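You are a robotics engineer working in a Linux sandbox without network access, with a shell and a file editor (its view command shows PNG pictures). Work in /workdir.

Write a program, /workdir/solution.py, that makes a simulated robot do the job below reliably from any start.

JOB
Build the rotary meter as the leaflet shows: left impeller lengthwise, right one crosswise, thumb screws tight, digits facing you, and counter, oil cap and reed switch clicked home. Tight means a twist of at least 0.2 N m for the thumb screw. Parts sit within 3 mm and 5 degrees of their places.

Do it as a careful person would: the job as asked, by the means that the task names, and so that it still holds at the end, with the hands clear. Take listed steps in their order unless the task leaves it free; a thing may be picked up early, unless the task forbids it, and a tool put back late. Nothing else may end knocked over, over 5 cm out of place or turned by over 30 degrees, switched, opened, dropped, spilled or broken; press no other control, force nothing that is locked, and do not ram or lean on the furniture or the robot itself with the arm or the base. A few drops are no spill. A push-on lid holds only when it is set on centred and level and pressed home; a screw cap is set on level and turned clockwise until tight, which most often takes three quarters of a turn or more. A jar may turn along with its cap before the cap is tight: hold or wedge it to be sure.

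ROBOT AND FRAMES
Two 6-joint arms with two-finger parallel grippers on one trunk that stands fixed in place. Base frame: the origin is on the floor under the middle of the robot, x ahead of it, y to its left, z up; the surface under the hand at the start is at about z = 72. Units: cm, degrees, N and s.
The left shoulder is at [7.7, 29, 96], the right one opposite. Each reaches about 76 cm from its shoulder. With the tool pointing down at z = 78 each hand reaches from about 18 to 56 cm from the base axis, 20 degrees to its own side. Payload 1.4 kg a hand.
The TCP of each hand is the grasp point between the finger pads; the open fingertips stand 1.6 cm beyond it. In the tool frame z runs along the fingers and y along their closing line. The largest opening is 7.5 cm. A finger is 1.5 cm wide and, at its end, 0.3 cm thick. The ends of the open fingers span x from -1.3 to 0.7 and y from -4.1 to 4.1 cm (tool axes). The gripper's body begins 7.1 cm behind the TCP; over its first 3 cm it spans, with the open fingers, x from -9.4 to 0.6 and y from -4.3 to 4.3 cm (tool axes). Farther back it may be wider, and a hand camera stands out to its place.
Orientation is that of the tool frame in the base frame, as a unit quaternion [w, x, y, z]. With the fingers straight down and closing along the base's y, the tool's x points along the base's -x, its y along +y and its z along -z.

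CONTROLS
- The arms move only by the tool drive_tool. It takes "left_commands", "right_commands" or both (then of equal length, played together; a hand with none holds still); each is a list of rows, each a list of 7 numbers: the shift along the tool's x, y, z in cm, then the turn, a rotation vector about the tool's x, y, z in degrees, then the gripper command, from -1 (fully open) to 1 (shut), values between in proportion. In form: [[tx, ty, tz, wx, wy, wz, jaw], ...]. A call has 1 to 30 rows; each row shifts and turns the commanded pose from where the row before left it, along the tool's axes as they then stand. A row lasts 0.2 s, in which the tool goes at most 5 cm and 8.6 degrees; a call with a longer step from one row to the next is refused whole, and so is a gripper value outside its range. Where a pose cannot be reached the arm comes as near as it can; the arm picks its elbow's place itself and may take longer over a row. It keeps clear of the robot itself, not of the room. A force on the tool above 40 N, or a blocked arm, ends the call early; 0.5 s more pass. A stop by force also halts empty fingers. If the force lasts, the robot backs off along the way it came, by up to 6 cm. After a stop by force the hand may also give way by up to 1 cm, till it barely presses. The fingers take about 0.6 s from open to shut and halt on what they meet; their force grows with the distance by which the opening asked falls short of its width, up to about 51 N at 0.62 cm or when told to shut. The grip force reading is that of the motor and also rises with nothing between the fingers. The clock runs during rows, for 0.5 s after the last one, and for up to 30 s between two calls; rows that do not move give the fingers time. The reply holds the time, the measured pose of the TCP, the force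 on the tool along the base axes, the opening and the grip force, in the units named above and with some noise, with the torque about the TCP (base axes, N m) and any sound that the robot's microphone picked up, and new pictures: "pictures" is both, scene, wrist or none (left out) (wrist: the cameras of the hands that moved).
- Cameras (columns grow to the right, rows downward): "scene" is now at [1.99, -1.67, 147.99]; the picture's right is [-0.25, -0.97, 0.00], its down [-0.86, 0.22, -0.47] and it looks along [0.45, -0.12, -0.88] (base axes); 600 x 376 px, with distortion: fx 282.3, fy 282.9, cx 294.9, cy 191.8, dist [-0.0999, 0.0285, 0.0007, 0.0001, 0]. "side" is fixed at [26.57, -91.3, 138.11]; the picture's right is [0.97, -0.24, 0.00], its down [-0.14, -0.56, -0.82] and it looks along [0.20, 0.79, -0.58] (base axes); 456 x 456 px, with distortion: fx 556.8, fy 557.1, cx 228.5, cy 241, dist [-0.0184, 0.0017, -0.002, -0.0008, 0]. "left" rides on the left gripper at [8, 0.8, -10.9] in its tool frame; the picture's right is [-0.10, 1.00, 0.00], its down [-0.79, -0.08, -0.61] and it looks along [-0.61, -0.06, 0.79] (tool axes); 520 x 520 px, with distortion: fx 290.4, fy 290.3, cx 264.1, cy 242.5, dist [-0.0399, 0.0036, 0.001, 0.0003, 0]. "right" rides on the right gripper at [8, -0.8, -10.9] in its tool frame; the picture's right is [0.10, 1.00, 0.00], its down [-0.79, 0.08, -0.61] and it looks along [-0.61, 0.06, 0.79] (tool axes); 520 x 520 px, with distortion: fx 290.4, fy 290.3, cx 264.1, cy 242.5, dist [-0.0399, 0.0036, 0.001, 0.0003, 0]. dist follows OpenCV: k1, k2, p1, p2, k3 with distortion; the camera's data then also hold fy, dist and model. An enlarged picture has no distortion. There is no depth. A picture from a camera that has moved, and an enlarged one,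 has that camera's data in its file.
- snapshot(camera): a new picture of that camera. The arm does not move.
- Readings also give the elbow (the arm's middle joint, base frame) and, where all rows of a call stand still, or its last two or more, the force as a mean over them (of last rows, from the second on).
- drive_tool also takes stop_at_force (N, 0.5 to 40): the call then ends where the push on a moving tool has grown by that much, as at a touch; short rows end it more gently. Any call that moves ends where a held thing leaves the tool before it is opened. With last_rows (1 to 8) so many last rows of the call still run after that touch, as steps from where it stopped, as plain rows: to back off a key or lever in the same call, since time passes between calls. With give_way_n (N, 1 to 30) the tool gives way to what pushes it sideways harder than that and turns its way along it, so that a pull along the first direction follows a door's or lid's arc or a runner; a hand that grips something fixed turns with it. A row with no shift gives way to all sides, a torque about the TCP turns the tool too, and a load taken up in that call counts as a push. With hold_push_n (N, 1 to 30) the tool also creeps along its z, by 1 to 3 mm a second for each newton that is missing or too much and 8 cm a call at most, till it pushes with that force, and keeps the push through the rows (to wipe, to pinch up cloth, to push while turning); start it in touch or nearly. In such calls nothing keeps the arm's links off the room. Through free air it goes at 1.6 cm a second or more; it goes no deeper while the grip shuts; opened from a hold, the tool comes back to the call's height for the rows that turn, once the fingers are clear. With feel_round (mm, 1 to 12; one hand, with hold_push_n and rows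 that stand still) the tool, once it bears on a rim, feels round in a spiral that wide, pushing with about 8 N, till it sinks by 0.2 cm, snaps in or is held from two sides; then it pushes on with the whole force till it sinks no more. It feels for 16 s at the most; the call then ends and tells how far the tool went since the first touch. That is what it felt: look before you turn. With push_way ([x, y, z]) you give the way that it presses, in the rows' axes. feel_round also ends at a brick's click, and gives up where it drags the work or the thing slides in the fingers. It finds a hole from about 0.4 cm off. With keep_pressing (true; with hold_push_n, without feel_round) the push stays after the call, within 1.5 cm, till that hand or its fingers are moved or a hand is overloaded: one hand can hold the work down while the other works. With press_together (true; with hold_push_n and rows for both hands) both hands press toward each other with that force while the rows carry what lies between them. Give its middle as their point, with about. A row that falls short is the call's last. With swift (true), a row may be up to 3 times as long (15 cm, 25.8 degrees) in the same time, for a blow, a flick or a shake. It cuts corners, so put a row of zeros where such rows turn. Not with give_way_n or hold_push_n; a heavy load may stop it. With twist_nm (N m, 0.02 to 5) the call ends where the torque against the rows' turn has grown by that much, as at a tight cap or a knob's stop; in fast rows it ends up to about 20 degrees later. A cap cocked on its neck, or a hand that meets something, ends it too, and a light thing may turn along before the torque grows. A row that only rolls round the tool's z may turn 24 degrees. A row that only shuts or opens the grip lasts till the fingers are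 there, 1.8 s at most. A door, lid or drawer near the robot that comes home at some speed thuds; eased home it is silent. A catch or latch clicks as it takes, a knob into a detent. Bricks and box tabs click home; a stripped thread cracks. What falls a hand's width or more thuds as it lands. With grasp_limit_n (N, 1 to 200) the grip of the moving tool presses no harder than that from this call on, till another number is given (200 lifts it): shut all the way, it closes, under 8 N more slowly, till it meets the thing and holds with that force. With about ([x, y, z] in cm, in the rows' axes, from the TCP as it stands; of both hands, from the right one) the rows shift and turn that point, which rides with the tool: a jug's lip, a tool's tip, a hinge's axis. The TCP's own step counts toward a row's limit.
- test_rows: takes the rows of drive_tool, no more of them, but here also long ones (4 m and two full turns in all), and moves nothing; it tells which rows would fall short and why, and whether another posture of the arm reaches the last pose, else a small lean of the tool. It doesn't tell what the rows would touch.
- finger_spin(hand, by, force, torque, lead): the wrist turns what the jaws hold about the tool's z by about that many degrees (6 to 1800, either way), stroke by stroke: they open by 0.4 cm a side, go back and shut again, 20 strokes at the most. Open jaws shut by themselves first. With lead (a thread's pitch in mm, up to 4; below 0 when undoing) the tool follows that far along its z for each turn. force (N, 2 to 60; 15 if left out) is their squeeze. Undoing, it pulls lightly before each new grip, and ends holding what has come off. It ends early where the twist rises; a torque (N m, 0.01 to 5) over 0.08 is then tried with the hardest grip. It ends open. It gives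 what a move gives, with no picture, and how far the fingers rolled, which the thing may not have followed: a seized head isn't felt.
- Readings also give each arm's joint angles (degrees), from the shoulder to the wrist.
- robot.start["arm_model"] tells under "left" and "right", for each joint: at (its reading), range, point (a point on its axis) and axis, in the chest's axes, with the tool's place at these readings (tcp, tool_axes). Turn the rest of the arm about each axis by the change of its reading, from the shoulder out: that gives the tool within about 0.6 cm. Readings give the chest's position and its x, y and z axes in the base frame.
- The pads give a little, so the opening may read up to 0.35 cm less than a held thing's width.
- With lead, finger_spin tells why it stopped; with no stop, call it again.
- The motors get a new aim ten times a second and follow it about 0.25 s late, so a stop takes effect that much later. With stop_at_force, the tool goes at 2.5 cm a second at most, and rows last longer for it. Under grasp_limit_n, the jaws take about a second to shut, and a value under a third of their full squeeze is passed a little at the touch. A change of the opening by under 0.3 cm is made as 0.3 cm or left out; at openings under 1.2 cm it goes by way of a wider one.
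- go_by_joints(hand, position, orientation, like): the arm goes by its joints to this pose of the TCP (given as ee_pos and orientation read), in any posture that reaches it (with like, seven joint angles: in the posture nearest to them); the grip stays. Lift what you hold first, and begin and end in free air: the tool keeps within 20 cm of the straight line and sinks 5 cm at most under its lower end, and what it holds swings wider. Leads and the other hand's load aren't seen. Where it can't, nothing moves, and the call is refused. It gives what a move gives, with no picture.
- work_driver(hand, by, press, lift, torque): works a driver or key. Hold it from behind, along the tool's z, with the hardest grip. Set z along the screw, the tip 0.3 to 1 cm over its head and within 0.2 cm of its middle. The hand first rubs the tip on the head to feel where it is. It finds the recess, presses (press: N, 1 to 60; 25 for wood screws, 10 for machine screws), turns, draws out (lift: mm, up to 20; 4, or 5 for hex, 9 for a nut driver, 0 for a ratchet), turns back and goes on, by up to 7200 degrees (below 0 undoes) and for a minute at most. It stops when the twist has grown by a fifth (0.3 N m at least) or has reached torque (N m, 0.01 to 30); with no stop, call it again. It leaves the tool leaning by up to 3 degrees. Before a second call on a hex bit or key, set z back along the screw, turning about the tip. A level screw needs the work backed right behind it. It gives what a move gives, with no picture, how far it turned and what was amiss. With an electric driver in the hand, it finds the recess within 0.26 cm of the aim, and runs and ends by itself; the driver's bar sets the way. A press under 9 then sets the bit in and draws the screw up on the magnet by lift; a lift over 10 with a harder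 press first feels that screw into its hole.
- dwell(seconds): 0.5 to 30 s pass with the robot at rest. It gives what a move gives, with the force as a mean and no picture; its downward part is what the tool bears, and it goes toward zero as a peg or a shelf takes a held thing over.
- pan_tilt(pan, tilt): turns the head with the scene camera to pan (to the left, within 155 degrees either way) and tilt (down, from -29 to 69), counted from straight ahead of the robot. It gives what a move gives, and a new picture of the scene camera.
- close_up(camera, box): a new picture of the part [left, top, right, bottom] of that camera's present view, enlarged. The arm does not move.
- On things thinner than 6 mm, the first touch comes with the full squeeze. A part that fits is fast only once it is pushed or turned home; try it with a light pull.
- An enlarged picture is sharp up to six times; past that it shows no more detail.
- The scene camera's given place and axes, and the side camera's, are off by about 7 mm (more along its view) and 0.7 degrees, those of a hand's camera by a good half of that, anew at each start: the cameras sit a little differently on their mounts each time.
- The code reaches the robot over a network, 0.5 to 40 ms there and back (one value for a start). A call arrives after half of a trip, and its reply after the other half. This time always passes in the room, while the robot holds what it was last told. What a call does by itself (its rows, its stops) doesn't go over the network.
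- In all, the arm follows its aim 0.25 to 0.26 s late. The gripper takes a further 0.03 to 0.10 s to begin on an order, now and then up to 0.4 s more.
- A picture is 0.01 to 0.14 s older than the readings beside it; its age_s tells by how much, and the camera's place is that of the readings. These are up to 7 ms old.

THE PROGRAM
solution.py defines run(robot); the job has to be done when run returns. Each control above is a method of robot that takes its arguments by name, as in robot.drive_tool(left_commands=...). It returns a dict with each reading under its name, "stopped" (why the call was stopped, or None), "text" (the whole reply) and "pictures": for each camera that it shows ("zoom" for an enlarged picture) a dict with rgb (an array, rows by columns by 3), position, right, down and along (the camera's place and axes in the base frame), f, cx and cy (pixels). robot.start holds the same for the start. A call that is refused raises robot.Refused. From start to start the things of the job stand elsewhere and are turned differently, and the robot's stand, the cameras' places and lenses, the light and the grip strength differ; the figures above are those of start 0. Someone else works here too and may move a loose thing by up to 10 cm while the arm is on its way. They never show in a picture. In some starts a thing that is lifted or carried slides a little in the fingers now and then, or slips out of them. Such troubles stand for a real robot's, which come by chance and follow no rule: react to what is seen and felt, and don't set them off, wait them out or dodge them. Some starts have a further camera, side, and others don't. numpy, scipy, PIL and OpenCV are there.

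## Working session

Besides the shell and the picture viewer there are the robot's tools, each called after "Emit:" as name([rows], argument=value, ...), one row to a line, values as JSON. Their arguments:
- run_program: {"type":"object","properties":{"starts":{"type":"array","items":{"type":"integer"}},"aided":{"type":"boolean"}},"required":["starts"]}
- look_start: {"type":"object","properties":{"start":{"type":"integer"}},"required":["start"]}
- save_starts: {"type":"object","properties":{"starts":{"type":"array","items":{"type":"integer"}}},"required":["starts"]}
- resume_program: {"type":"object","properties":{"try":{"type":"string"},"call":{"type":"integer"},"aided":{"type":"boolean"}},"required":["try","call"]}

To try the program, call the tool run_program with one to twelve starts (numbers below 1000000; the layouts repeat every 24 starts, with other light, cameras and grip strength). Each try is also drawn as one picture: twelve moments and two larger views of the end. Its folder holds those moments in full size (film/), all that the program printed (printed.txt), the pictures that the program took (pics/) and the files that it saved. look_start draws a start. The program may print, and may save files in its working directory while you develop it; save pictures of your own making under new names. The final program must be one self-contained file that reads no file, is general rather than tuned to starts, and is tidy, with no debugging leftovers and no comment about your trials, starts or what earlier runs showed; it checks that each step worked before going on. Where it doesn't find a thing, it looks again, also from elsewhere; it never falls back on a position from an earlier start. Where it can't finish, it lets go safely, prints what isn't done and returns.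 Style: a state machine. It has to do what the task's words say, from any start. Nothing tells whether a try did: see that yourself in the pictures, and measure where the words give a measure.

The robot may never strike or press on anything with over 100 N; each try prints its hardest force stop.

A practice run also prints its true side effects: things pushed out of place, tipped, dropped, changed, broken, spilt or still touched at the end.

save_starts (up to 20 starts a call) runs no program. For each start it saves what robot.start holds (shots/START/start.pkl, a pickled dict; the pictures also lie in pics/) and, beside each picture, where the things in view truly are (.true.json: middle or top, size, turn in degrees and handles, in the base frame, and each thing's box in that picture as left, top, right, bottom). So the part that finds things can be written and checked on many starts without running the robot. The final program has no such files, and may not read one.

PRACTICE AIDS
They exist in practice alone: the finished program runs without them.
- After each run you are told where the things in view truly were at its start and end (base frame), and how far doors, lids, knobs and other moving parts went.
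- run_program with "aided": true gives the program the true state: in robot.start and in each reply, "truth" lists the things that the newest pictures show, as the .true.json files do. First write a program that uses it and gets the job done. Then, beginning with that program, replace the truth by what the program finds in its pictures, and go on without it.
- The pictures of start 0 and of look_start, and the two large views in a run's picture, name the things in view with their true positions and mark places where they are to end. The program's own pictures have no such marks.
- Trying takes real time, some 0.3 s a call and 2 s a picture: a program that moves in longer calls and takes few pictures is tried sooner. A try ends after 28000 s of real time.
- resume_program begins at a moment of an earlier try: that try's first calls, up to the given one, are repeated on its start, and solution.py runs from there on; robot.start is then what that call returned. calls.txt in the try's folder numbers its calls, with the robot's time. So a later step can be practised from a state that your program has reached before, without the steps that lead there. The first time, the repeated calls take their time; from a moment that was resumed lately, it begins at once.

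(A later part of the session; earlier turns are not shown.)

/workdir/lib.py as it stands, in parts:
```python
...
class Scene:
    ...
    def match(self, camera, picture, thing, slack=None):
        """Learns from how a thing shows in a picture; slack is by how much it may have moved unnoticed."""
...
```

Emit:
run_program(starts=[13,14,15,16,17,18,19,20,21,22,23], aided=true)

```text
start 13: the program ran to its end; ended at 65 s after 31 calls; force stops 0; side effects: none; picture: runs/016_start13/film.png
truly, at the start (base frame, cm): impeller middle [60.4, 8.9, 76.7], turned -132.0 degrees; dowel pin middle [41.5, 11.0, 74.2], turned -90.0 degrees; ball bearing middle [29.5, 1.9, 72.6], turned -79.0 degrees; timing gear middle [55.9, -9.5, 72.7], turned -50.0 degrees; impeller middle [55.5, 1.0, 77.6], turned -125.0 degrees; dowel pin middle [41.5, 5.5, 74.2], turned -90.0 degrees; ball bearing middle [33.7, -22.7, 72.6], turned 160.0 degrees; timing gear middle [32.3, -41.4, 72.7], turned 100.0 degrees; head plate middle [45.1, -29.9, 72.7], turned -18.0 degrees; magnet coupling middle [36.0, 7.5, 72.6], turned -180.0 degrees; gear cover middle [36.4, -9.0, 74.5], turned -42.0 degrees; thumb screw middle [50.1, 15.2, 72.8], turned 108.0 degrees; thumb screw middle [48.1, 0.8, 76.6], turned -90.0 degrees; oil cap middle [31.2, -31.7, 72.9], turned -13.0 degrees; counter middle [42.7, -40.8, 73.8], turned -74.0 degrees; reed switch middle [41.5, 0.0, 74.4], turned -90.0 degrees
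truly, at the end (base frame, cm): impeller middle [60.4, 8.9, 76.7], turned -132.0 degrees; dowel pin middle [41.5, 11.0, 74.2], turned -90.0 degrees; ball bearing middle [29.5, 1.9, 72.6], turned -79.0 degrees; timing gear middle [55.9, -9.5, 72.7], turned -50.0 degrees; impeller middle [55.5, 1.0, 77.6], turned -125.0 degrees; dowel pin middle [41.5, 5.5, 74.2], turned -90.0 degrees; ball bearing middle [33.7, -22.7, 72.6], turned 160.0 degrees; timing gear middle [32.3, -41.4, 72.7], turned 100.0 degrees; head plate middle [45.1, -29.9, 72.7], turned -18.0 degrees; magnet coupling middle [36.0, 7.5, 72.6], turned -180.0 degrees; gear cover middle [36.4, -9.0, 74.5], turned -42.0 degrees; thumb screw middle [50.1, 15.2, 72.8], turned 108.0 degrees; thumb screw middle [48.1, 0.8, 76.6], turned -90.0 degrees; oil cap middle [31.2, -31.7, 72.9], turned -13.0 degrees; counter middle [42.7, -40.8, 73.8], turned -74.0 degrees; reed switch middle [41.5, 0.0, 74.4], turned -90.0 degrees

start 14: the program ran to its end; ended at 75 s after 36 calls; force stops 0; side effects: none; picture: runs/016_start14/film.png
truly, at the start (base frame, cm): impeller middle [52.2, 16.0, 76.7], turned 99.0 degrees; dowel pin middle [41.5, 11.0, 74.2], turned -90.0 degrees; ball bearing middle [59.8, -10.8, 72.6], turned -177.0 degrees; timing gear middle [59.4, -23.6, 72.7], turned 167.0 degrees; impeller middle [63.1, 4.2, 73.1], turned -36.0 degrees; dowel pin middle [41.5, 5.5, 74.2], turned -90.0 degrees; ball bearing middle [31.9, 2.7, 72.6], turned 78.0 degrees; timing gear middle [28.2, -13.7, 72.7], turned -91.0 degrees; head plate middle [56.5, -38.0, 72.7], turned -86.0 degrees; magnet coupling middle [32.6, -2.5, 72.6], turned 35.0 degrees; gear cover middle [44.5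, -32.1, 74.4], turned -65.0 degrees; thumb screw middle [48.1, 9.8, 76.6], turned -90.0 degrees; thumb screw middle [50.9, -4.1, 72.8], turned 83.0 degrees; oil cap middle [34.0, -8.8, 72.9], turned -3.0 degrees; counter middle [30.7, -30.2, 73.8], turned 59.0 degrees; reed switch middle [34.4, -22.0, 74.0], turned -8.0 degrees
truly, at the end (base frame, cm): impeller middle [52.2, 16.0, 76.7], turned 99.0 degrees; dowel pin middle [41.5, 11.0, 74.2], turned -90.0 degrees; ball bearing middle [59.8, -10.8, 72.6], turned -177.0 degrees; timing gear middle [59.4, -23.6, 72.7], turned 167.0 degrees; impeller middle [63.1, 4.2, 73.1], turned -36.0 degrees; dowel pin middle [41.5, 5.5, 74.2], turned -90.0 degrees; ball bearing middle [31.9, 2.7, 72.6], turned 78.0 degrees; timing gear middle [28.2, -13.7, 72.7], turned -91.0 degrees; head plate middle [56.5, -38.0, 72.7], turned -86.0 degrees; magnet coupling middle [32.6, -2.5, 72.6], turned 35.0 degrees; gear cover middle [44.5, -32.1, 74.4], turned -65.0 degrees; thumb screw middle [48.1, 9.8, 76.6], turned -90.0 degrees; thumb screw middle [50.9, -4.1, 72.8], turned 83.0 degrees; oil cap middle [34.0, -8.8, 72.9], turned -3.0 degrees; counter middle [30.7, -30.2, 73.8], turned 59.0 degrees; reed switch middle [34.4, -22.0, 74.0], turned -8.0 degrees

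start 15: the program ran to its end; ended at 60 s after 29 calls; force stops 0; side effects: none; picture: runs/016_start15/film.png
truly, at the start (base frame, cm): impeller middle [50.5, 20.0, 77.6], turned -65.0 degrees; dowel pin middle [36.5, 21.0, 74.2], turned -90.0 degrees; ball bearing middle [23.8, -0.4, 72.6], turned -72.0 degrees; timing gear middle [38.5, -16.5, 72.7], turned -142.0 degrees; impeller middle [50.5, 11.0, 77.6], turned -125.0 degrees; dowel pin middle [36.5, 15.5, 74.2], turned -90.0 degrees; ball bearing middle [54.3, -15.2, 72.6], turned 41.0 degrees; timing gear middle [57.5, -3.2, 72.7], turned 75.0 degrees; head plate middle [51.5, -21.7, 72.7], turned 4.0 degrees; magnet coupling middle [22.5, -20.3, 72.6], turned -30.0 degrees; gear cover middle [49.6, -33.4, 74.4], turned -21.0 degrees; thumb screw middle [44.5, 25.0, 73.7], turned -162.0 degrees; thumb screw middle [44.6, 6.5, 73.8], turned -16.0 degrees; oil cap middle [28.2, -1.4, 72.9], turned 83.0 degrees; counter middle [36.5, -23.5, 73.8], turned -37.0 degrees; reed switch middle [40.3, 3.9, 72.7], turned 4.0 degrees
truly, at the end (base frame, cm): impeller middle [50.5, 20.0, 77.6], turned -65.0 degrees; dowel pin middle [36.5, 21.0, 74.2], turned -90.0 degrees; ball bearing middle [23.8, -0.4, 72.6], turned -72.0 degrees; timing gear middle [38.5, -16.5, 72.7], turned -142.0 degrees; impeller middle [50.5, 11.0, 77.6], turned -125.0 degrees; dowel pin middle [36.5, 15.5, 74.2], turned -90.0 degrees; ball bearing middle [54.3, -15.2, 72.6], turned 41.0 degrees; timing gear middle [57.5, -3.2, 72.7], turned 75.0 degrees; head plate middle [51.5, -21.7, 72.7], turned 4.0 degrees; magnet coupling middle [22.5, -20.3, 72.6], turned -30.0 degrees; gear cover middle [49.6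, -33.4, 74.4], turned -21.0 degrees; thumb screw middle [44.5, 25.0, 73.7], turned -162.0 degrees; thumb screw middle [44.6, 6.5, 73.8], turned -16.0 degrees; oil cap middle [28.2, -1.4, 72.9], turned 83.0 degrees; counter middle [36.5, -23.5, 73.8], turned -37.0 degrees; reed switch middle [40.3, 3.9, 72.7], turned 4.0 degrees

start 16: the program crashed; ended at 62 s after 29 calls; force stops 0; side effects: none; picture: runs/016_start16/film.png
truly, at the start (base frame, cm): impeller middle [50.5, 15.0, 77.6], turned -65.0 degrees; dowel pin middle [36.5, 16.0, 74.2], turned -90.0 degrees; ball bearing middle [30.0, 6.2, 72.6], turned -90.0 degrees; timing gear middle [30.8, -16.8, 72.7], turned 48.0 degrees; impeller middle [50.6, -2.3, 76.7], turned -74.0 degrees; dowel pin middle [36.5, 10.5, 74.2], turned -90.0 degrees; ball bearing middle [27.6, -10.9, 72.6], turned -118.0 degrees; timing gear middle [56.3, -10.4, 72.7], turned 121.0 degrees; head plate middle [55.3, -32.9, 72.7], turned -82.0 degrees; magnet coupling middle [23.5, 15.5, 72.6], turned 149.0 degrees; gear cover middle [40.5, -23.9, 74.5], turned 102.0 degrees; thumb screw middle [43.1, 14.8, 76.6], turned -90.0 degrees; thumb screw middle [44.7, 0.2, 72.8], turned 98.0 degrees; oil cap middle [30.7, -34.6, 72.9], turned 156.0 degrees; counter middle [39.4, -38.8, 73.8], turned 81.0 degrees; reed switch middle [33.1, -0.1, 74.0], turned -38.0 degrees
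truly, at the end (base frame, cm): impeller middle [50.5, 15.0, 77.6], turned -65.0 degrees; dowel pin middle [36.5, 16.0, 74.2], turned -90.0 degrees; ball bearing middle [30.0, 6.2, 72.6], turned -90.0 degrees; timing gear middle [30.8, -16.8, 72.7], turned 48.0 degrees; impeller middle [50.6, -2.3, 76.7], turned -74.0 degrees; dowel pin middle [36.5, 10.5, 74.2], turned -90.0 degrees; ball bearing middle [27.6, -10.9, 72.6], turned -118.0 degrees; timing gear middle [56.3, -10.4, 72.7], turned 121.0 degrees; head plate middle [55.3, -32.9, 72.7], turned -82.0 degrees; magnet coupling middle [23.5, 15.5, 72.6], turned 149.0 degrees; gear cover middle [40.5, -23.9, 74.5], turned 102.0 degrees; thumb screw middle [43.1, 14.8, 76.6], turned -90.0 degrees; thumb screw middle [44.7, 0.2, 72.8], turned 98.0 degrees; oil cap middle [30.7, -34.6, 72.9], turned 156.0 degrees; counter middle [39.4, -38.8, 73.8], turned 81.0 degrees; reed switch middle [33.1, -0.1, 74.0], turned -38.0 degrees
Traceback (most recent call last):
  File "solution.py", line 1777, in run
    for a in s.arms: s.get_ready(a);say(a.offsets/DEG)
                     ~~~~~~~~~~~^^^
  File "solution.py", line 1657, in get_ready
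    raise Mishap(f"the {arm.side} hand's camera does not see the meter")
<run_path>.Mishap: the left hand's camera does not see the meter

start 17: the program crashed; ended at 54 s after 29 calls; force stops 0; side effects: none; picture: runs/016_start17/film.png
truly, at the start (base frame, cm): impeller middle [51.9, 12.1, 73.1], turned 78.0 degrees; dowel pin middle [41.5, 6.0, 74.2], turned -90.0 degrees; ball bearing middle [37.6, -18.5, 72.6], turned 76.0 degrees; timing gear middle [28.5, -16.3, 72.7], turned 48.0 degrees; impeller middle [51.8, -9.8, 76.7], turned -45.0 degrees; dowel pin middle [41.5, 0.5, 74.2], turned -90.0 degrees; ball bearing middle [53.7, -16.8, 72.6], turned -70.0 degrees; timing gear middle [59.3, -16.2, 72.7], turned -79.0 degrees; head plate middle [56.6, -29.7, 72.7], turned -116.0 degrees; magnet coupling middle [33.0, -26.5, 72.6], turned 2.0 degrees; gear cover middle [39.3, -44.3, 74.4], turned 98.0 degrees; thumb screw middle [48.1, 4.8, 76.6], turned -90.0 degrees; thumb screw middle [48.1, -4.2, 76.6], turned -90.0 degrees; oil cap middle [38.3, -33.5, 72.9], turned -15.0 degrees; counter middle [30.0, -41.6, 73.8], turned 172.0 degrees; reed switch middle [41.6, -14.3, 74.1], turned -1.0 degrees
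truly, at the end (base frame, cm): impeller middle [51.9, 12.1, 73.1], turned 78.0 degrees; dowel pin middle [41.5, 6.0, 74.2], turned -90.0 degrees; ball bearing middle [37.6, -18.5, 72.6], turned 76.0 degrees; timing gear middle [28.5, -16.3, 72.7], turned 48.0 degrees; impeller middle [51.8, -9.8, 76.7], turned -45.0 degrees; dowel pin middle [41.5, 0.5, 74.2], turned -90.0 degrees; ball bearing middle [53.7, -16.8, 72.6], turned -70.0 degrees; timing gear middle [59.3, -16.2, 72.7], turned -79.0 degrees; head plate middle [56.6, -29.7, 72.7], turned -116.0 degrees; magnet coupling middle [33.0, -26.5, 72.6], turned 2.0 degrees; gear cover middle [39.3, -44.3, 74.4], turned 98.0 degrees; thumb screw middle [48.1, 4.8, 76.6], turned -90.0 degrees; thumb screw middle [48.1, -4.2, 76.6], turned -90.0 degrees; oil cap middle [38.3, -33.5, 72.9], turned -15.0 degrees; counter middle [30.0, -41.6, 73.8], turned 172.0 degrees; reed switch middle [41.6, -14.3, 74.1], turned -1.0 degrees
Traceback (most recent call last):
  File "solution.py", line 1777, in run
    for a in s.arms: s.get_ready(a);say(a.offsets/DEG)
                     ~~~~~~~~~~~^^^
  File "solution.py", line 1657, in get_ready
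    raise Mishap(f"the {arm.side} hand's camera does not see the meter")
<run_path>.Mishap: the left hand's camera does not see the meter

start 18: the program ran to its end; ended at 63 s after 31 calls; force stops 0; side effects: none; picture: runs/016_start18/film.png
truly, at the start (base frame, cm): impeller middle [55.0, 15.9, 76.7], turned -96.0 degrees; dowel pin middle [41.5, 11.0, 74.2], turned -90.0 degrees; ball bearing middle [58.3, -8.5, 72.6], turned -80.0 degrees; timing gear middle [34.3, -1.6, 72.7], turned 150.0 degrees; impeller middle [55.5, 1.0, 77.6], turned -125.0 degrees; dowel pin middle [41.5, 5.5, 74.2], turned -90.0 degrees; ball bearing middle [40.1, -16.6, 72.6], turned 155.0 degrees; timing gear middle [50.2, -26.2, 72.7], turned -138.0 degrees; head plate middle [60.3, -43.1, 72.7], turned -83.0 degrees; magnet coupling middle [30.6, 8.7, 72.6], turned 120.0 degrees; gear cover middle [34.4, -23.3, 74.5], turned -7.0 degrees; thumb screw middle [48.1, 9.8, 76.6], turned -90.0 degrees; thumb screw middle [48.1, 0.8, 76.6], turned -90.0 degrees; oil cap middle [36.8, -36.5, 72.9], turned -92.0 degrees; counter middle [31.5, -44.9, 73.8], turned -16.0 degrees; reed switch middle [45.2, -5.8, 74.0], turned 7.0 degrees
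truly, at the end (base frame, cm): impeller middle [55.0, 15.9, 76.7], turned -96.0 degrees; dowel pin middle [41.5, 11.0, 74.2], turned -90.0 degrees; ball bearing middle [58.3, -8.5, 72.6], turned -80.0 degrees; timing gear middle [34.3, -1.6, 72.7], turned 150.0 degrees; impeller middle [55.5, 1.0, 77.6], turned -125.0 degrees; dowel pin middle [41.5, 5.5, 74.2], turned -90.0 degrees; ball bearing middle [40.1, -16.6, 72.6], turned 155.0 degrees; timing gear middle [50.2, -26.2, 72.7], turned -138.0 degrees; head plate middle [60.3, -43.1, 72.7], turned -83.0 degrees; magnet coupling middle [30.6, 8.7, 72.6], turned 120.0 degrees; gear cover middle [34.4, -23.3, 74.5], turned -7.0 degrees; thumb screw middle [48.1, 9.8, 76.6], turned -90.0 degrees; thumb screw middle [48.1, 0.8, 76.6], turned -90.0 degrees; oil cap middle [36.8, -36.5, 72.9], turned -92.0 degrees; counter middle [31.5, -44.9, 73.8], turned -16.0 degrees; reed switch middle [45.2, -5.8, 74.0], turned 7.0 degrees

start 19: the program ran to its end; ended at 75 s after 42 calls; force stops 0; side effects: none; picture: runs/016_start19/film.png
truly, at the start (base frame, cm): impeller middle [60.5, 7.7, 76.7], turned 20.0 degrees; dowel pin middle [41.5, 11.0, 74.2], turned -90.0 degrees; ball bearing middle [25.2, -11.1, 72.6], turned -19.0 degrees; timing gear middle [35.5, -10.0, 72.7], turned -142.0 degrees; impeller middle [54.5, -5.9, 76.7], turned -46.0 degrees; dowel pin middle [41.5, 5.5, 74.2], turned -90.0 degrees; ball bearing middle [28.4, -22.7, 72.6], turned -23.0 degrees; timing gear middle [54.4, -26.3, 72.7], turned 76.0 degrees; head plate middle [51.5, -38.6, 72.7], turned -102.0 degrees; magnet coupling middle [53.4, -13.6, 72.6], turned 118.0 degrees; gear cover middle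 [38.5, -38.5, 74.4], turned -81.0 degrees; thumb screw middle [48.1, 9.8, 76.6], turned -90.0 degrees; thumb screw middle [48.1, 0.8, 76.6], turned -90.0 degrees; oil cap middle [36.5, -20.7, 72.9], turned -76.0 degrees; counter middle [29.1, -29.0, 73.8], turned -70.0 degrees; reed switch middle [44.1, -3.7, 74.0], turned 87.0 degrees
truly, at the end (base frame, cm): impeller middle [60.5, 7.7, 76.7], turned 20.0 degrees; dowel pin middle [41.5, 11.0, 74.2], turned -90.0 degrees; ball bearing middle [25.2, -11.1, 72.6], turned -19.0 degrees; timing gear middle [35.5, -10.0, 72.7], turned -142.0 degrees; impeller middle [54.5, -5.9, 76.7], turned -46.0 degrees; dowel pin middle [41.5, 5.5, 74.2], turned -90.0 degrees; ball bearing middle [28.4, -22.7, 72.6], turned -23.0 degrees; timing gear middle [54.4, -26.3, 72.7], turned 76.0 degrees; head plate middle [51.5, -38.6, 72.7], turned -102.0 degrees; magnet coupling middle [53.4, -13.6, 72.6], turned 118.0 degrees; gear cover middle [38.5, -38.5, 74.4], turned -81.0 degrees; thumb screw middle [48.1, 9.8, 76.6], turned -90.0 degrees; thumb screw middle [48.1, 0.8, 76.6], turned -90.0 degrees; oil cap middle [36.5, -20.7, 72.9], turned -76.0 degrees; counter middle [29.1, -29.0, 73.8], turned -70.0 degrees; reed switch middle [44.1, -3.7, 74.0], turned 87.0 degrees

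start 20: the program crashed; ended at 57 s after 36 calls; force stops 0; side effects: none; picture: runs/016_start20/film.png
truly, at the start (base frame, cm): impeller middle [62.3, 10.1, 76.7], turned -156.0 degrees; dowel pin middle [41.5, 11.0, 74.2], turned -90.0 degrees; ball bearing middle [33.0, -5.4, 72.6], turned 149.0 degrees; timing gear middle [35.3, 4.4, 72.7], turned 6.0 degrees; impeller middle [51.7, -5.6, 76.7], turned 55.0 degrees; dowel pin middle [41.5, 5.5, 74.2], turned -90.0 degrees; ball bearing middle [29.4, -17.3, 72.6], turned -65.0 degrees; timing gear middle [35.7, -14.9, 72.7], turned 72.0 degrees; head plate middle [48.5, -39.9, 72.7], turned -66.0 degrees; magnet coupling middle [58.6, -20.8, 72.6], turned -69.0 degrees; gear cover middle [34.2, -40.9, 74.4], turned 133.0 degrees; thumb screw middle [48.7, 14.3, 72.8], turned 98.0 degrees; thumb screw middle [48.1, 0.8, 76.6], turned -90.0 degrees; oil cap middle [34.4, -21.8, 72.9], turned 36.0 degrees; counter middle [39.0, -29.9, 73.8], turned -80.0 degrees; reed switch middle [32.3, -10.0, 74.0], turned 123.0 degrees
truly, at the end (base frame, cm): impeller middle [62.3, 10.1, 76.7], turned -156.0 degrees; dowel pin middle [41.5, 11.0, 74.2], turned -90.0 degrees; ball bearing middle [33.0, -5.4, 72.6], turned 149.0 degrees; timing gear middle [35.3, 4.4, 72.7], turned 6.0 degrees; impeller middle [51.7, -5.6, 76.7], turned 55.0 degrees; dowel pin middle [41.5, 5.5, 74.2], turned -90.0 degrees; ball bearing middle [29.4, -17.3, 72.6], turned -65.0 degrees; timing gear middle [35.7, -14.9, 72.7], turned 72.0 degrees; head plate middle [48.5, -39.9, 72.7], turned -66.0 degrees; magnet coupling middle [58.6, -20.8, 72.6], turned -69.0 degrees; gear cover middle [34.2, -40.9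, 74.4], turned 133.0 degrees; thumb screw middle [48.7, 14.3, 72.8], turned 98.0 degrees; thumb screw middle [48.1, 0.8, 76.6], turned -90.0 degrees; oil cap middle [34.4, -21.8, 72.9], turned 36.0 degrees; counter middle [39.0, -29.9, 73.8], turned -80.0 degrees; reed switch middle [32.3, -10.0, 74.0], turned 123.0 degrees
Traceback (most recent call last):
  File "solution.py", line 1777, in run
    for a in s.arms: s.get_ready(a);say(a.offsets/DEG)
                     ~~~~~~~~~~~^^^
  File "solution.py", line 1657, in get_ready
    raise Mishap(f"the {arm.side} hand's camera does not see the meter")
<run_path>.Mishap: the left hand's camera does not see the meter

start 21: the program ran to its end; ended at 63 s after 30 calls; force stops 0; side effects: none; picture: runs/016_start21/film.png
truly, at the start (base frame, cm): impeller middle [55.5, 15.0, 77.6], turned -65.0 degrees; dowel pin middle [41.5, 16.0, 74.2], turned -90.0 degrees; ball bearing middle [34.8, 17.7, 72.6], turned 132.0 degrees; timing gear middle [37.1, -9.9, 72.7], turned -95.0 degrees; impeller middle [57.7, -9.8, 76.7], turned -169.0 degrees; dowel pin middle [41.5, 10.5, 74.2], turned -90.0 degrees; ball bearing middle [32.2, -20.5, 72.6], turned 175.0 degrees; timing gear middle [57.6, -3.8, 72.7], turned 45.0 degrees; head plate middle [56.6, -30.5, 72.7], turned -106.0 degrees; magnet coupling middle [28.3, -0.4, 72.6], turned 96.0 degrees; gear cover middle [35.6, -39.1, 74.4], turned -105.0 degrees; thumb screw middle [48.1, 14.8, 76.6], turned -90.0 degrees; thumb screw middle [48.1, 5.8, 76.6], turned -90.0 degrees; oil cap middle [36.2, -18.3, 72.9], turned -31.0 degrees; counter middle [38.5, -26.4, 73.8], turned 162.0 degrees; reed switch middle [47.1, 0.9, 74.0], turned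 -164.0 degrees
truly, at the end (base frame, cm): impeller middle [55.5, 15.0, 77.6], turned -65.0 degrees; dowel pin middle [41.5, 16.0, 74.2], turned -90.0 degrees; ball bearing middle [34.8, 17.7, 72.6], turned 132.0 degrees; timing gear middle [37.1, -9.9, 72.7], turned -95.0 degrees; impeller middle [57.7, -9.8, 76.7], turned -169.0 degrees; dowel pin middle [41.5, 10.5, 74.2], turned -90.0 degrees; ball bearing middle [32.2, -20.5, 72.6], turned 175.0 degrees; timing gear middle [57.6, -3.8, 72.7], turned 45.0 degrees; head plate middle [56.6, -30.5, 72.7], turned -106.0 degrees; magnet coupling middle [28.3, -0.4, 72.6], turned 96.0 degrees; gear cover middle [35.6, -39.1, 74.4], turned -105.0 degrees; thumb screw middle [48.1, 14.8, 76.6], turned -90.0 degrees; thumb screw middle [48.1, 5.8, 76.6], turned -90.0 degrees; oil cap middle [36.2, -18.3, 72.9], turned -31.0 degrees; counter middle [38.5, -26.4, 73.8], turned 162.0 degrees; reed switch middle [47.1, 0.9, 74.0], turned -164.0 degrees

start 22: the program ran to its end; ended at 62 s after 30 calls; force stops 0; side effects: none; picture: runs/016_start22/film.png
truly, at the start (base frame, cm): impeller middle [55.5, 15.0, 77.6], turned -65.0 degrees; dowel pin middle [41.5, 16.0, 74.2], turned -90.0 degrees; ball bearing middle [34.4, 14.5, 72.6], turned 26.0 degrees; timing gear middle [36.8, -20.0, 72.7], turned 65.0 degrees; impeller middle [49.9, -0.5, 76.7], turned -174.0 degrees; dowel pin middle [41.5, 10.5, 74.2], turned -90.0 degrees; ball bearing middle [34.5, -7.9, 72.6], turned -102.0 degrees; timing gear middle [61.3, -25.8, 72.7], turned 151.0 degrees; head plate middle [58.1, -10.7, 72.8], turned 45.0 degrees; magnet coupling middle [34.6, 1.4, 72.6], turned 70.0 degrees; gear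 cover middle [40.8, -32.0, 74.4], turned 46.0 degrees; thumb screw middle [48.1, 14.8, 76.6], turned -90.0 degrees; thumb screw middle [48.1, 5.8, 76.6], turned -90.0 degrees; oil cap middle [29.1, -11.6, 72.9], turned -178.0 degrees; counter middle [29.8, -35.2, 73.8], turned -1.0 degrees; reed switch middle [42.6, -3.3, 74.1], turned 7.0 degrees
truly, at the end (base frame, cm): impeller middle [55.5, 15.0, 77.6], turned -65.0 degrees; dowel pin middle [41.5, 16.0, 74.2], turned -90.0 degrees; ball bearing middle [34.4, 14.5, 72.6], turned 26.0 degrees; timing gear middle [36.8, -20.0, 72.7], turned 65.0 degrees; impeller middle [49.9, -0.5, 76.7], turned -174.0 degrees; dowel pin middle [41.5, 10.5, 74.2], turned -90.0 degrees; ball bearing middle [34.5, -7.9, 72.6], turned -102.0 degrees; timing gear middle [61.3, -25.8, 72.7], turned 151.0 degrees; head plate middle [58.1, -10.7, 72.8], turned 45.0 degrees; magnet coupling middle [34.6, 1.4, 72.6], turned 70.0 degrees; gear cover middle [40.8, -32.0, 74.4], turned 46.0 degrees; thumb screw middle [48.1, 14.8, 76.6], turned -90.0 degrees; thumb screw middle [48.1, 5.8, 76.6], turned -90.0 degrees; oil cap middle [29.1, -11.6, 72.9], turned -178.0 degrees; counter middle [29.8, -35.2, 73.8], turned -1.0 degrees; reed switch middle [42.6, -3.3, 74.1], turned 7.0 degrees

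start 23: the program ran to its end; ended at 60 s after 33 calls; force stops 0; side effects: none; picture: runs/016_start23/film.png
truly, at the start (base frame, cm): impeller middle [60.1, 23.4, 73.1], turned 44.0 degrees; dowel pin middle [36.5, 26.0, 74.2], turned -90.0 degrees; ball bearing middle [29.6, 1.8, 72.6], turned -77.0 degrees; timing gear middle [57.7, -0.1, 72.7], turned -69.0 degrees; impeller middle [56.2, 7.3, 76.7], turned -1.0 degrees; dowel pin middle [36.5, 20.5, 74.2], turned -90.0 degrees; ball bearing middle [23.4, -0.6, 72.6], turned 57.0 degrees; timing gear middle [39.9, -26.1, 72.7], turned 72.0 degrees; head plate middle [52.3, -15.0, 72.7], turned -2.0 degrees; magnet coupling middle [57.1, 18.2, 72.6], turned -125.0 degrees; gear cover middle [35.4, -12.6, 74.4], turned 176.0 degrees; thumb screw middle [43.1, 24.8, 76.6], turned -90.0 degrees; thumb screw middle [43.1, 15.8, 76.6], turned -90.0 degrees; oil cap middle [21.1, -17.5, 72.9], turned -112.0 degrees; counter middle [29.7, -24.2, 73.8], turned -106.0 degrees; reed switch middle [32.6, 16.5, 74.0], turned 43.0 degrees
truly, at the end (base frame, cm): impeller middle [60.1, 23.4, 73.1], turned 44.0 degrees; dowel pin middle [36.5, 26.0, 74.2], turned -90.0 degrees; ball bearing middle [29.6, 1.8, 72.6], turned -77.0 degrees; timing gear middle [57.7, -0.1, 72.7], turned -69.0 degrees; impeller middle [56.2, 7.3, 76.7], turned -1.0 degrees; dowel pin middle [36.5, 20.5, 74.2], turned -90.0 degrees; ball bearing middle [23.4, -0.6, 72.6], turned 57.0 degrees; timing gear middle [39.9, -26.1, 72.7], turned 72.0 degrees; head plate middle [52.3, -15.0, 72.7], turned -2.0 degrees; magnet coupling middle [57.1, 18.2, 72.6], turned -125.0 degrees; gear cover middle [35.4, -12.6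, 74.4], turned 176.0 degrees; thumb screw middle [43.1, 24.8, 76.6], turned -90.0 degrees; thumb screw middle [43.1, 15.8, 76.6], turned -90.0 degrees; oil cap middle [21.1, -17.5, 72.9], turned -112.0 degrees; counter middle [29.7, -24.2, 73.8], turned -106.0 degrees; reed switch middle [32.6, 16.5, 74.0], turned 43.0 degrees
```

```bash
cd /workdir; cat > fnd.py <<'E'
import sys,re,glob,numpy as np
for d in sorted(glob.glob('runs/%s_start*'%sys.argv[1]),key=lambda d:int(d.split('start')[1])):
    o=[]
    for l in open(d+'/out.txt'):
        m=re.match(r'FOUND (.*) ([\d.]+) TRUE \[(.*?)\] foot \S+ yaw (\S+) tilt (\S+) belief \[(.*?)\] yaw (\S+) tilt (\S+)',l)
        if m:
            e=np.linalg.norm(np.array(m[3].split(),float)-np.array(m[6].split(),float));et=float(m[5])-float(m[8]);ey=(float(m[4])-float(m[7])+180)%360-180 if m[1] in('gear cover','head plate','counter') else 0
            if e>.5 or abs(et)>4 or abs(ey)>4 or float(m[2])<3: o.append('%s %s e%.1f t%d y%d'%(m[1],m[2],e,et,ey))
        elif l.startswith('FOUND') or 'REJ' in l or l.startswith('MISSING') and '[] leaflet True' not in l: o.append(l.strip()[:70])
    print(d[5:],o)
E
python3 fnd.py 016
```

```text
016_start13 ['thumb screw 4.5 e6.8 t-22 y0']
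016_start14 ['#20 l body m0.33 n715 s1.7 [0.72 0.02 0.51 -2.03 0.11 2.68] REJ', '#23 l body m0.37 n726 s2.1 [0.5 -2. 1.61 -3.05 -1.06 2.21] REJ']
016_start15 []
016_start16 ['#20 l body m0.36 n643 s2.3 [0.64 2.51 -0.48 3.55 -0.85 -1.33] REJ', '#23 l body m0.26 n684 s1.5 [-0.15 1.99 -1.72 2.84 0.43 0.08] REJ', '#26 l body m0.27 n692 s1.6 [0.1 1.44 -1.81 1.76 1.02 -0.96] REJ', '#29 l body m0.29 n697 s2.4 [0.6 2.41 -1.18 3.15 -1.32 -0.6 ] REJ']
016_start17 ['impeller 6.8 e3.9 t0 y0', 'magnet coupling 2.9 e0.1 t-1 y0', '#23 l body m0.35 n715 s3.0 [-0.41 -0.39 -0.09 -0.13 0.48 -0.34] REJ', '#26 l body m0.37 n688 s3.5 [-0.05 -0.33 -0.09 -0.2 0.9 -0.21] REJ', '#29 l body m0.36 n692 s2.8 [-0.34 -0.3 -0.12 0.31 0.43 -0.05] REJ']
016_start18 []
016_start19 ["MISSING ['magnet coupling'] leaflet True", '#28 r body m0.25 n717 s1.8 [0.65 1.83 0.61 2.42 -1.68 0.91] REJ', '#31 r body m0.35 n725 s2.9 [0.47 0.96 1.05 0.79 -1.61 -3.25] REJ']
016_start20 ['#27 l body m0.31 n679 s2.4 [1.82 3.09 -1.12 3.99 -1.3 1.36] REJ', '#30 l body m0.29 n706 s1.7 [0.6 2.29 -1.8 3.28 0.36 1.47] REJ', '#33 l body m0.34 n682 s2.2 [0.87 2.33 -1.7 3.58 0.24 2.2 ] REJ', '#36 l body m0.33 n693 s1.9 [0.84 2.54 -1.59 3.07 -0.52 1.54] REJ']
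016_start21 []
016_start22 []
016_start23 []
```

```bash
cd /workdir && ls && wc -l src/*.py
```

```text
build.py
cal.pkl
cal1.py
det.py
dev.py
devlog.py
exp
fing.py
fnd.py
geo.py
kin0.py
lib.py
mont.py
pics
plan.py
plot.py
py
runs
sh.py
shots
solution.py
src
start0
tr.py
   93 src/a_geom.py
   71 src/b_kin.py
  133 src/c_shape.py
  254 src/d_parts.py
  355 src/e_picture.py
  154 src/f_belief.py
  239 src/g_arm.py
  180 src/h_plan.py
  198 src/i_scene.py
 1677 total
```

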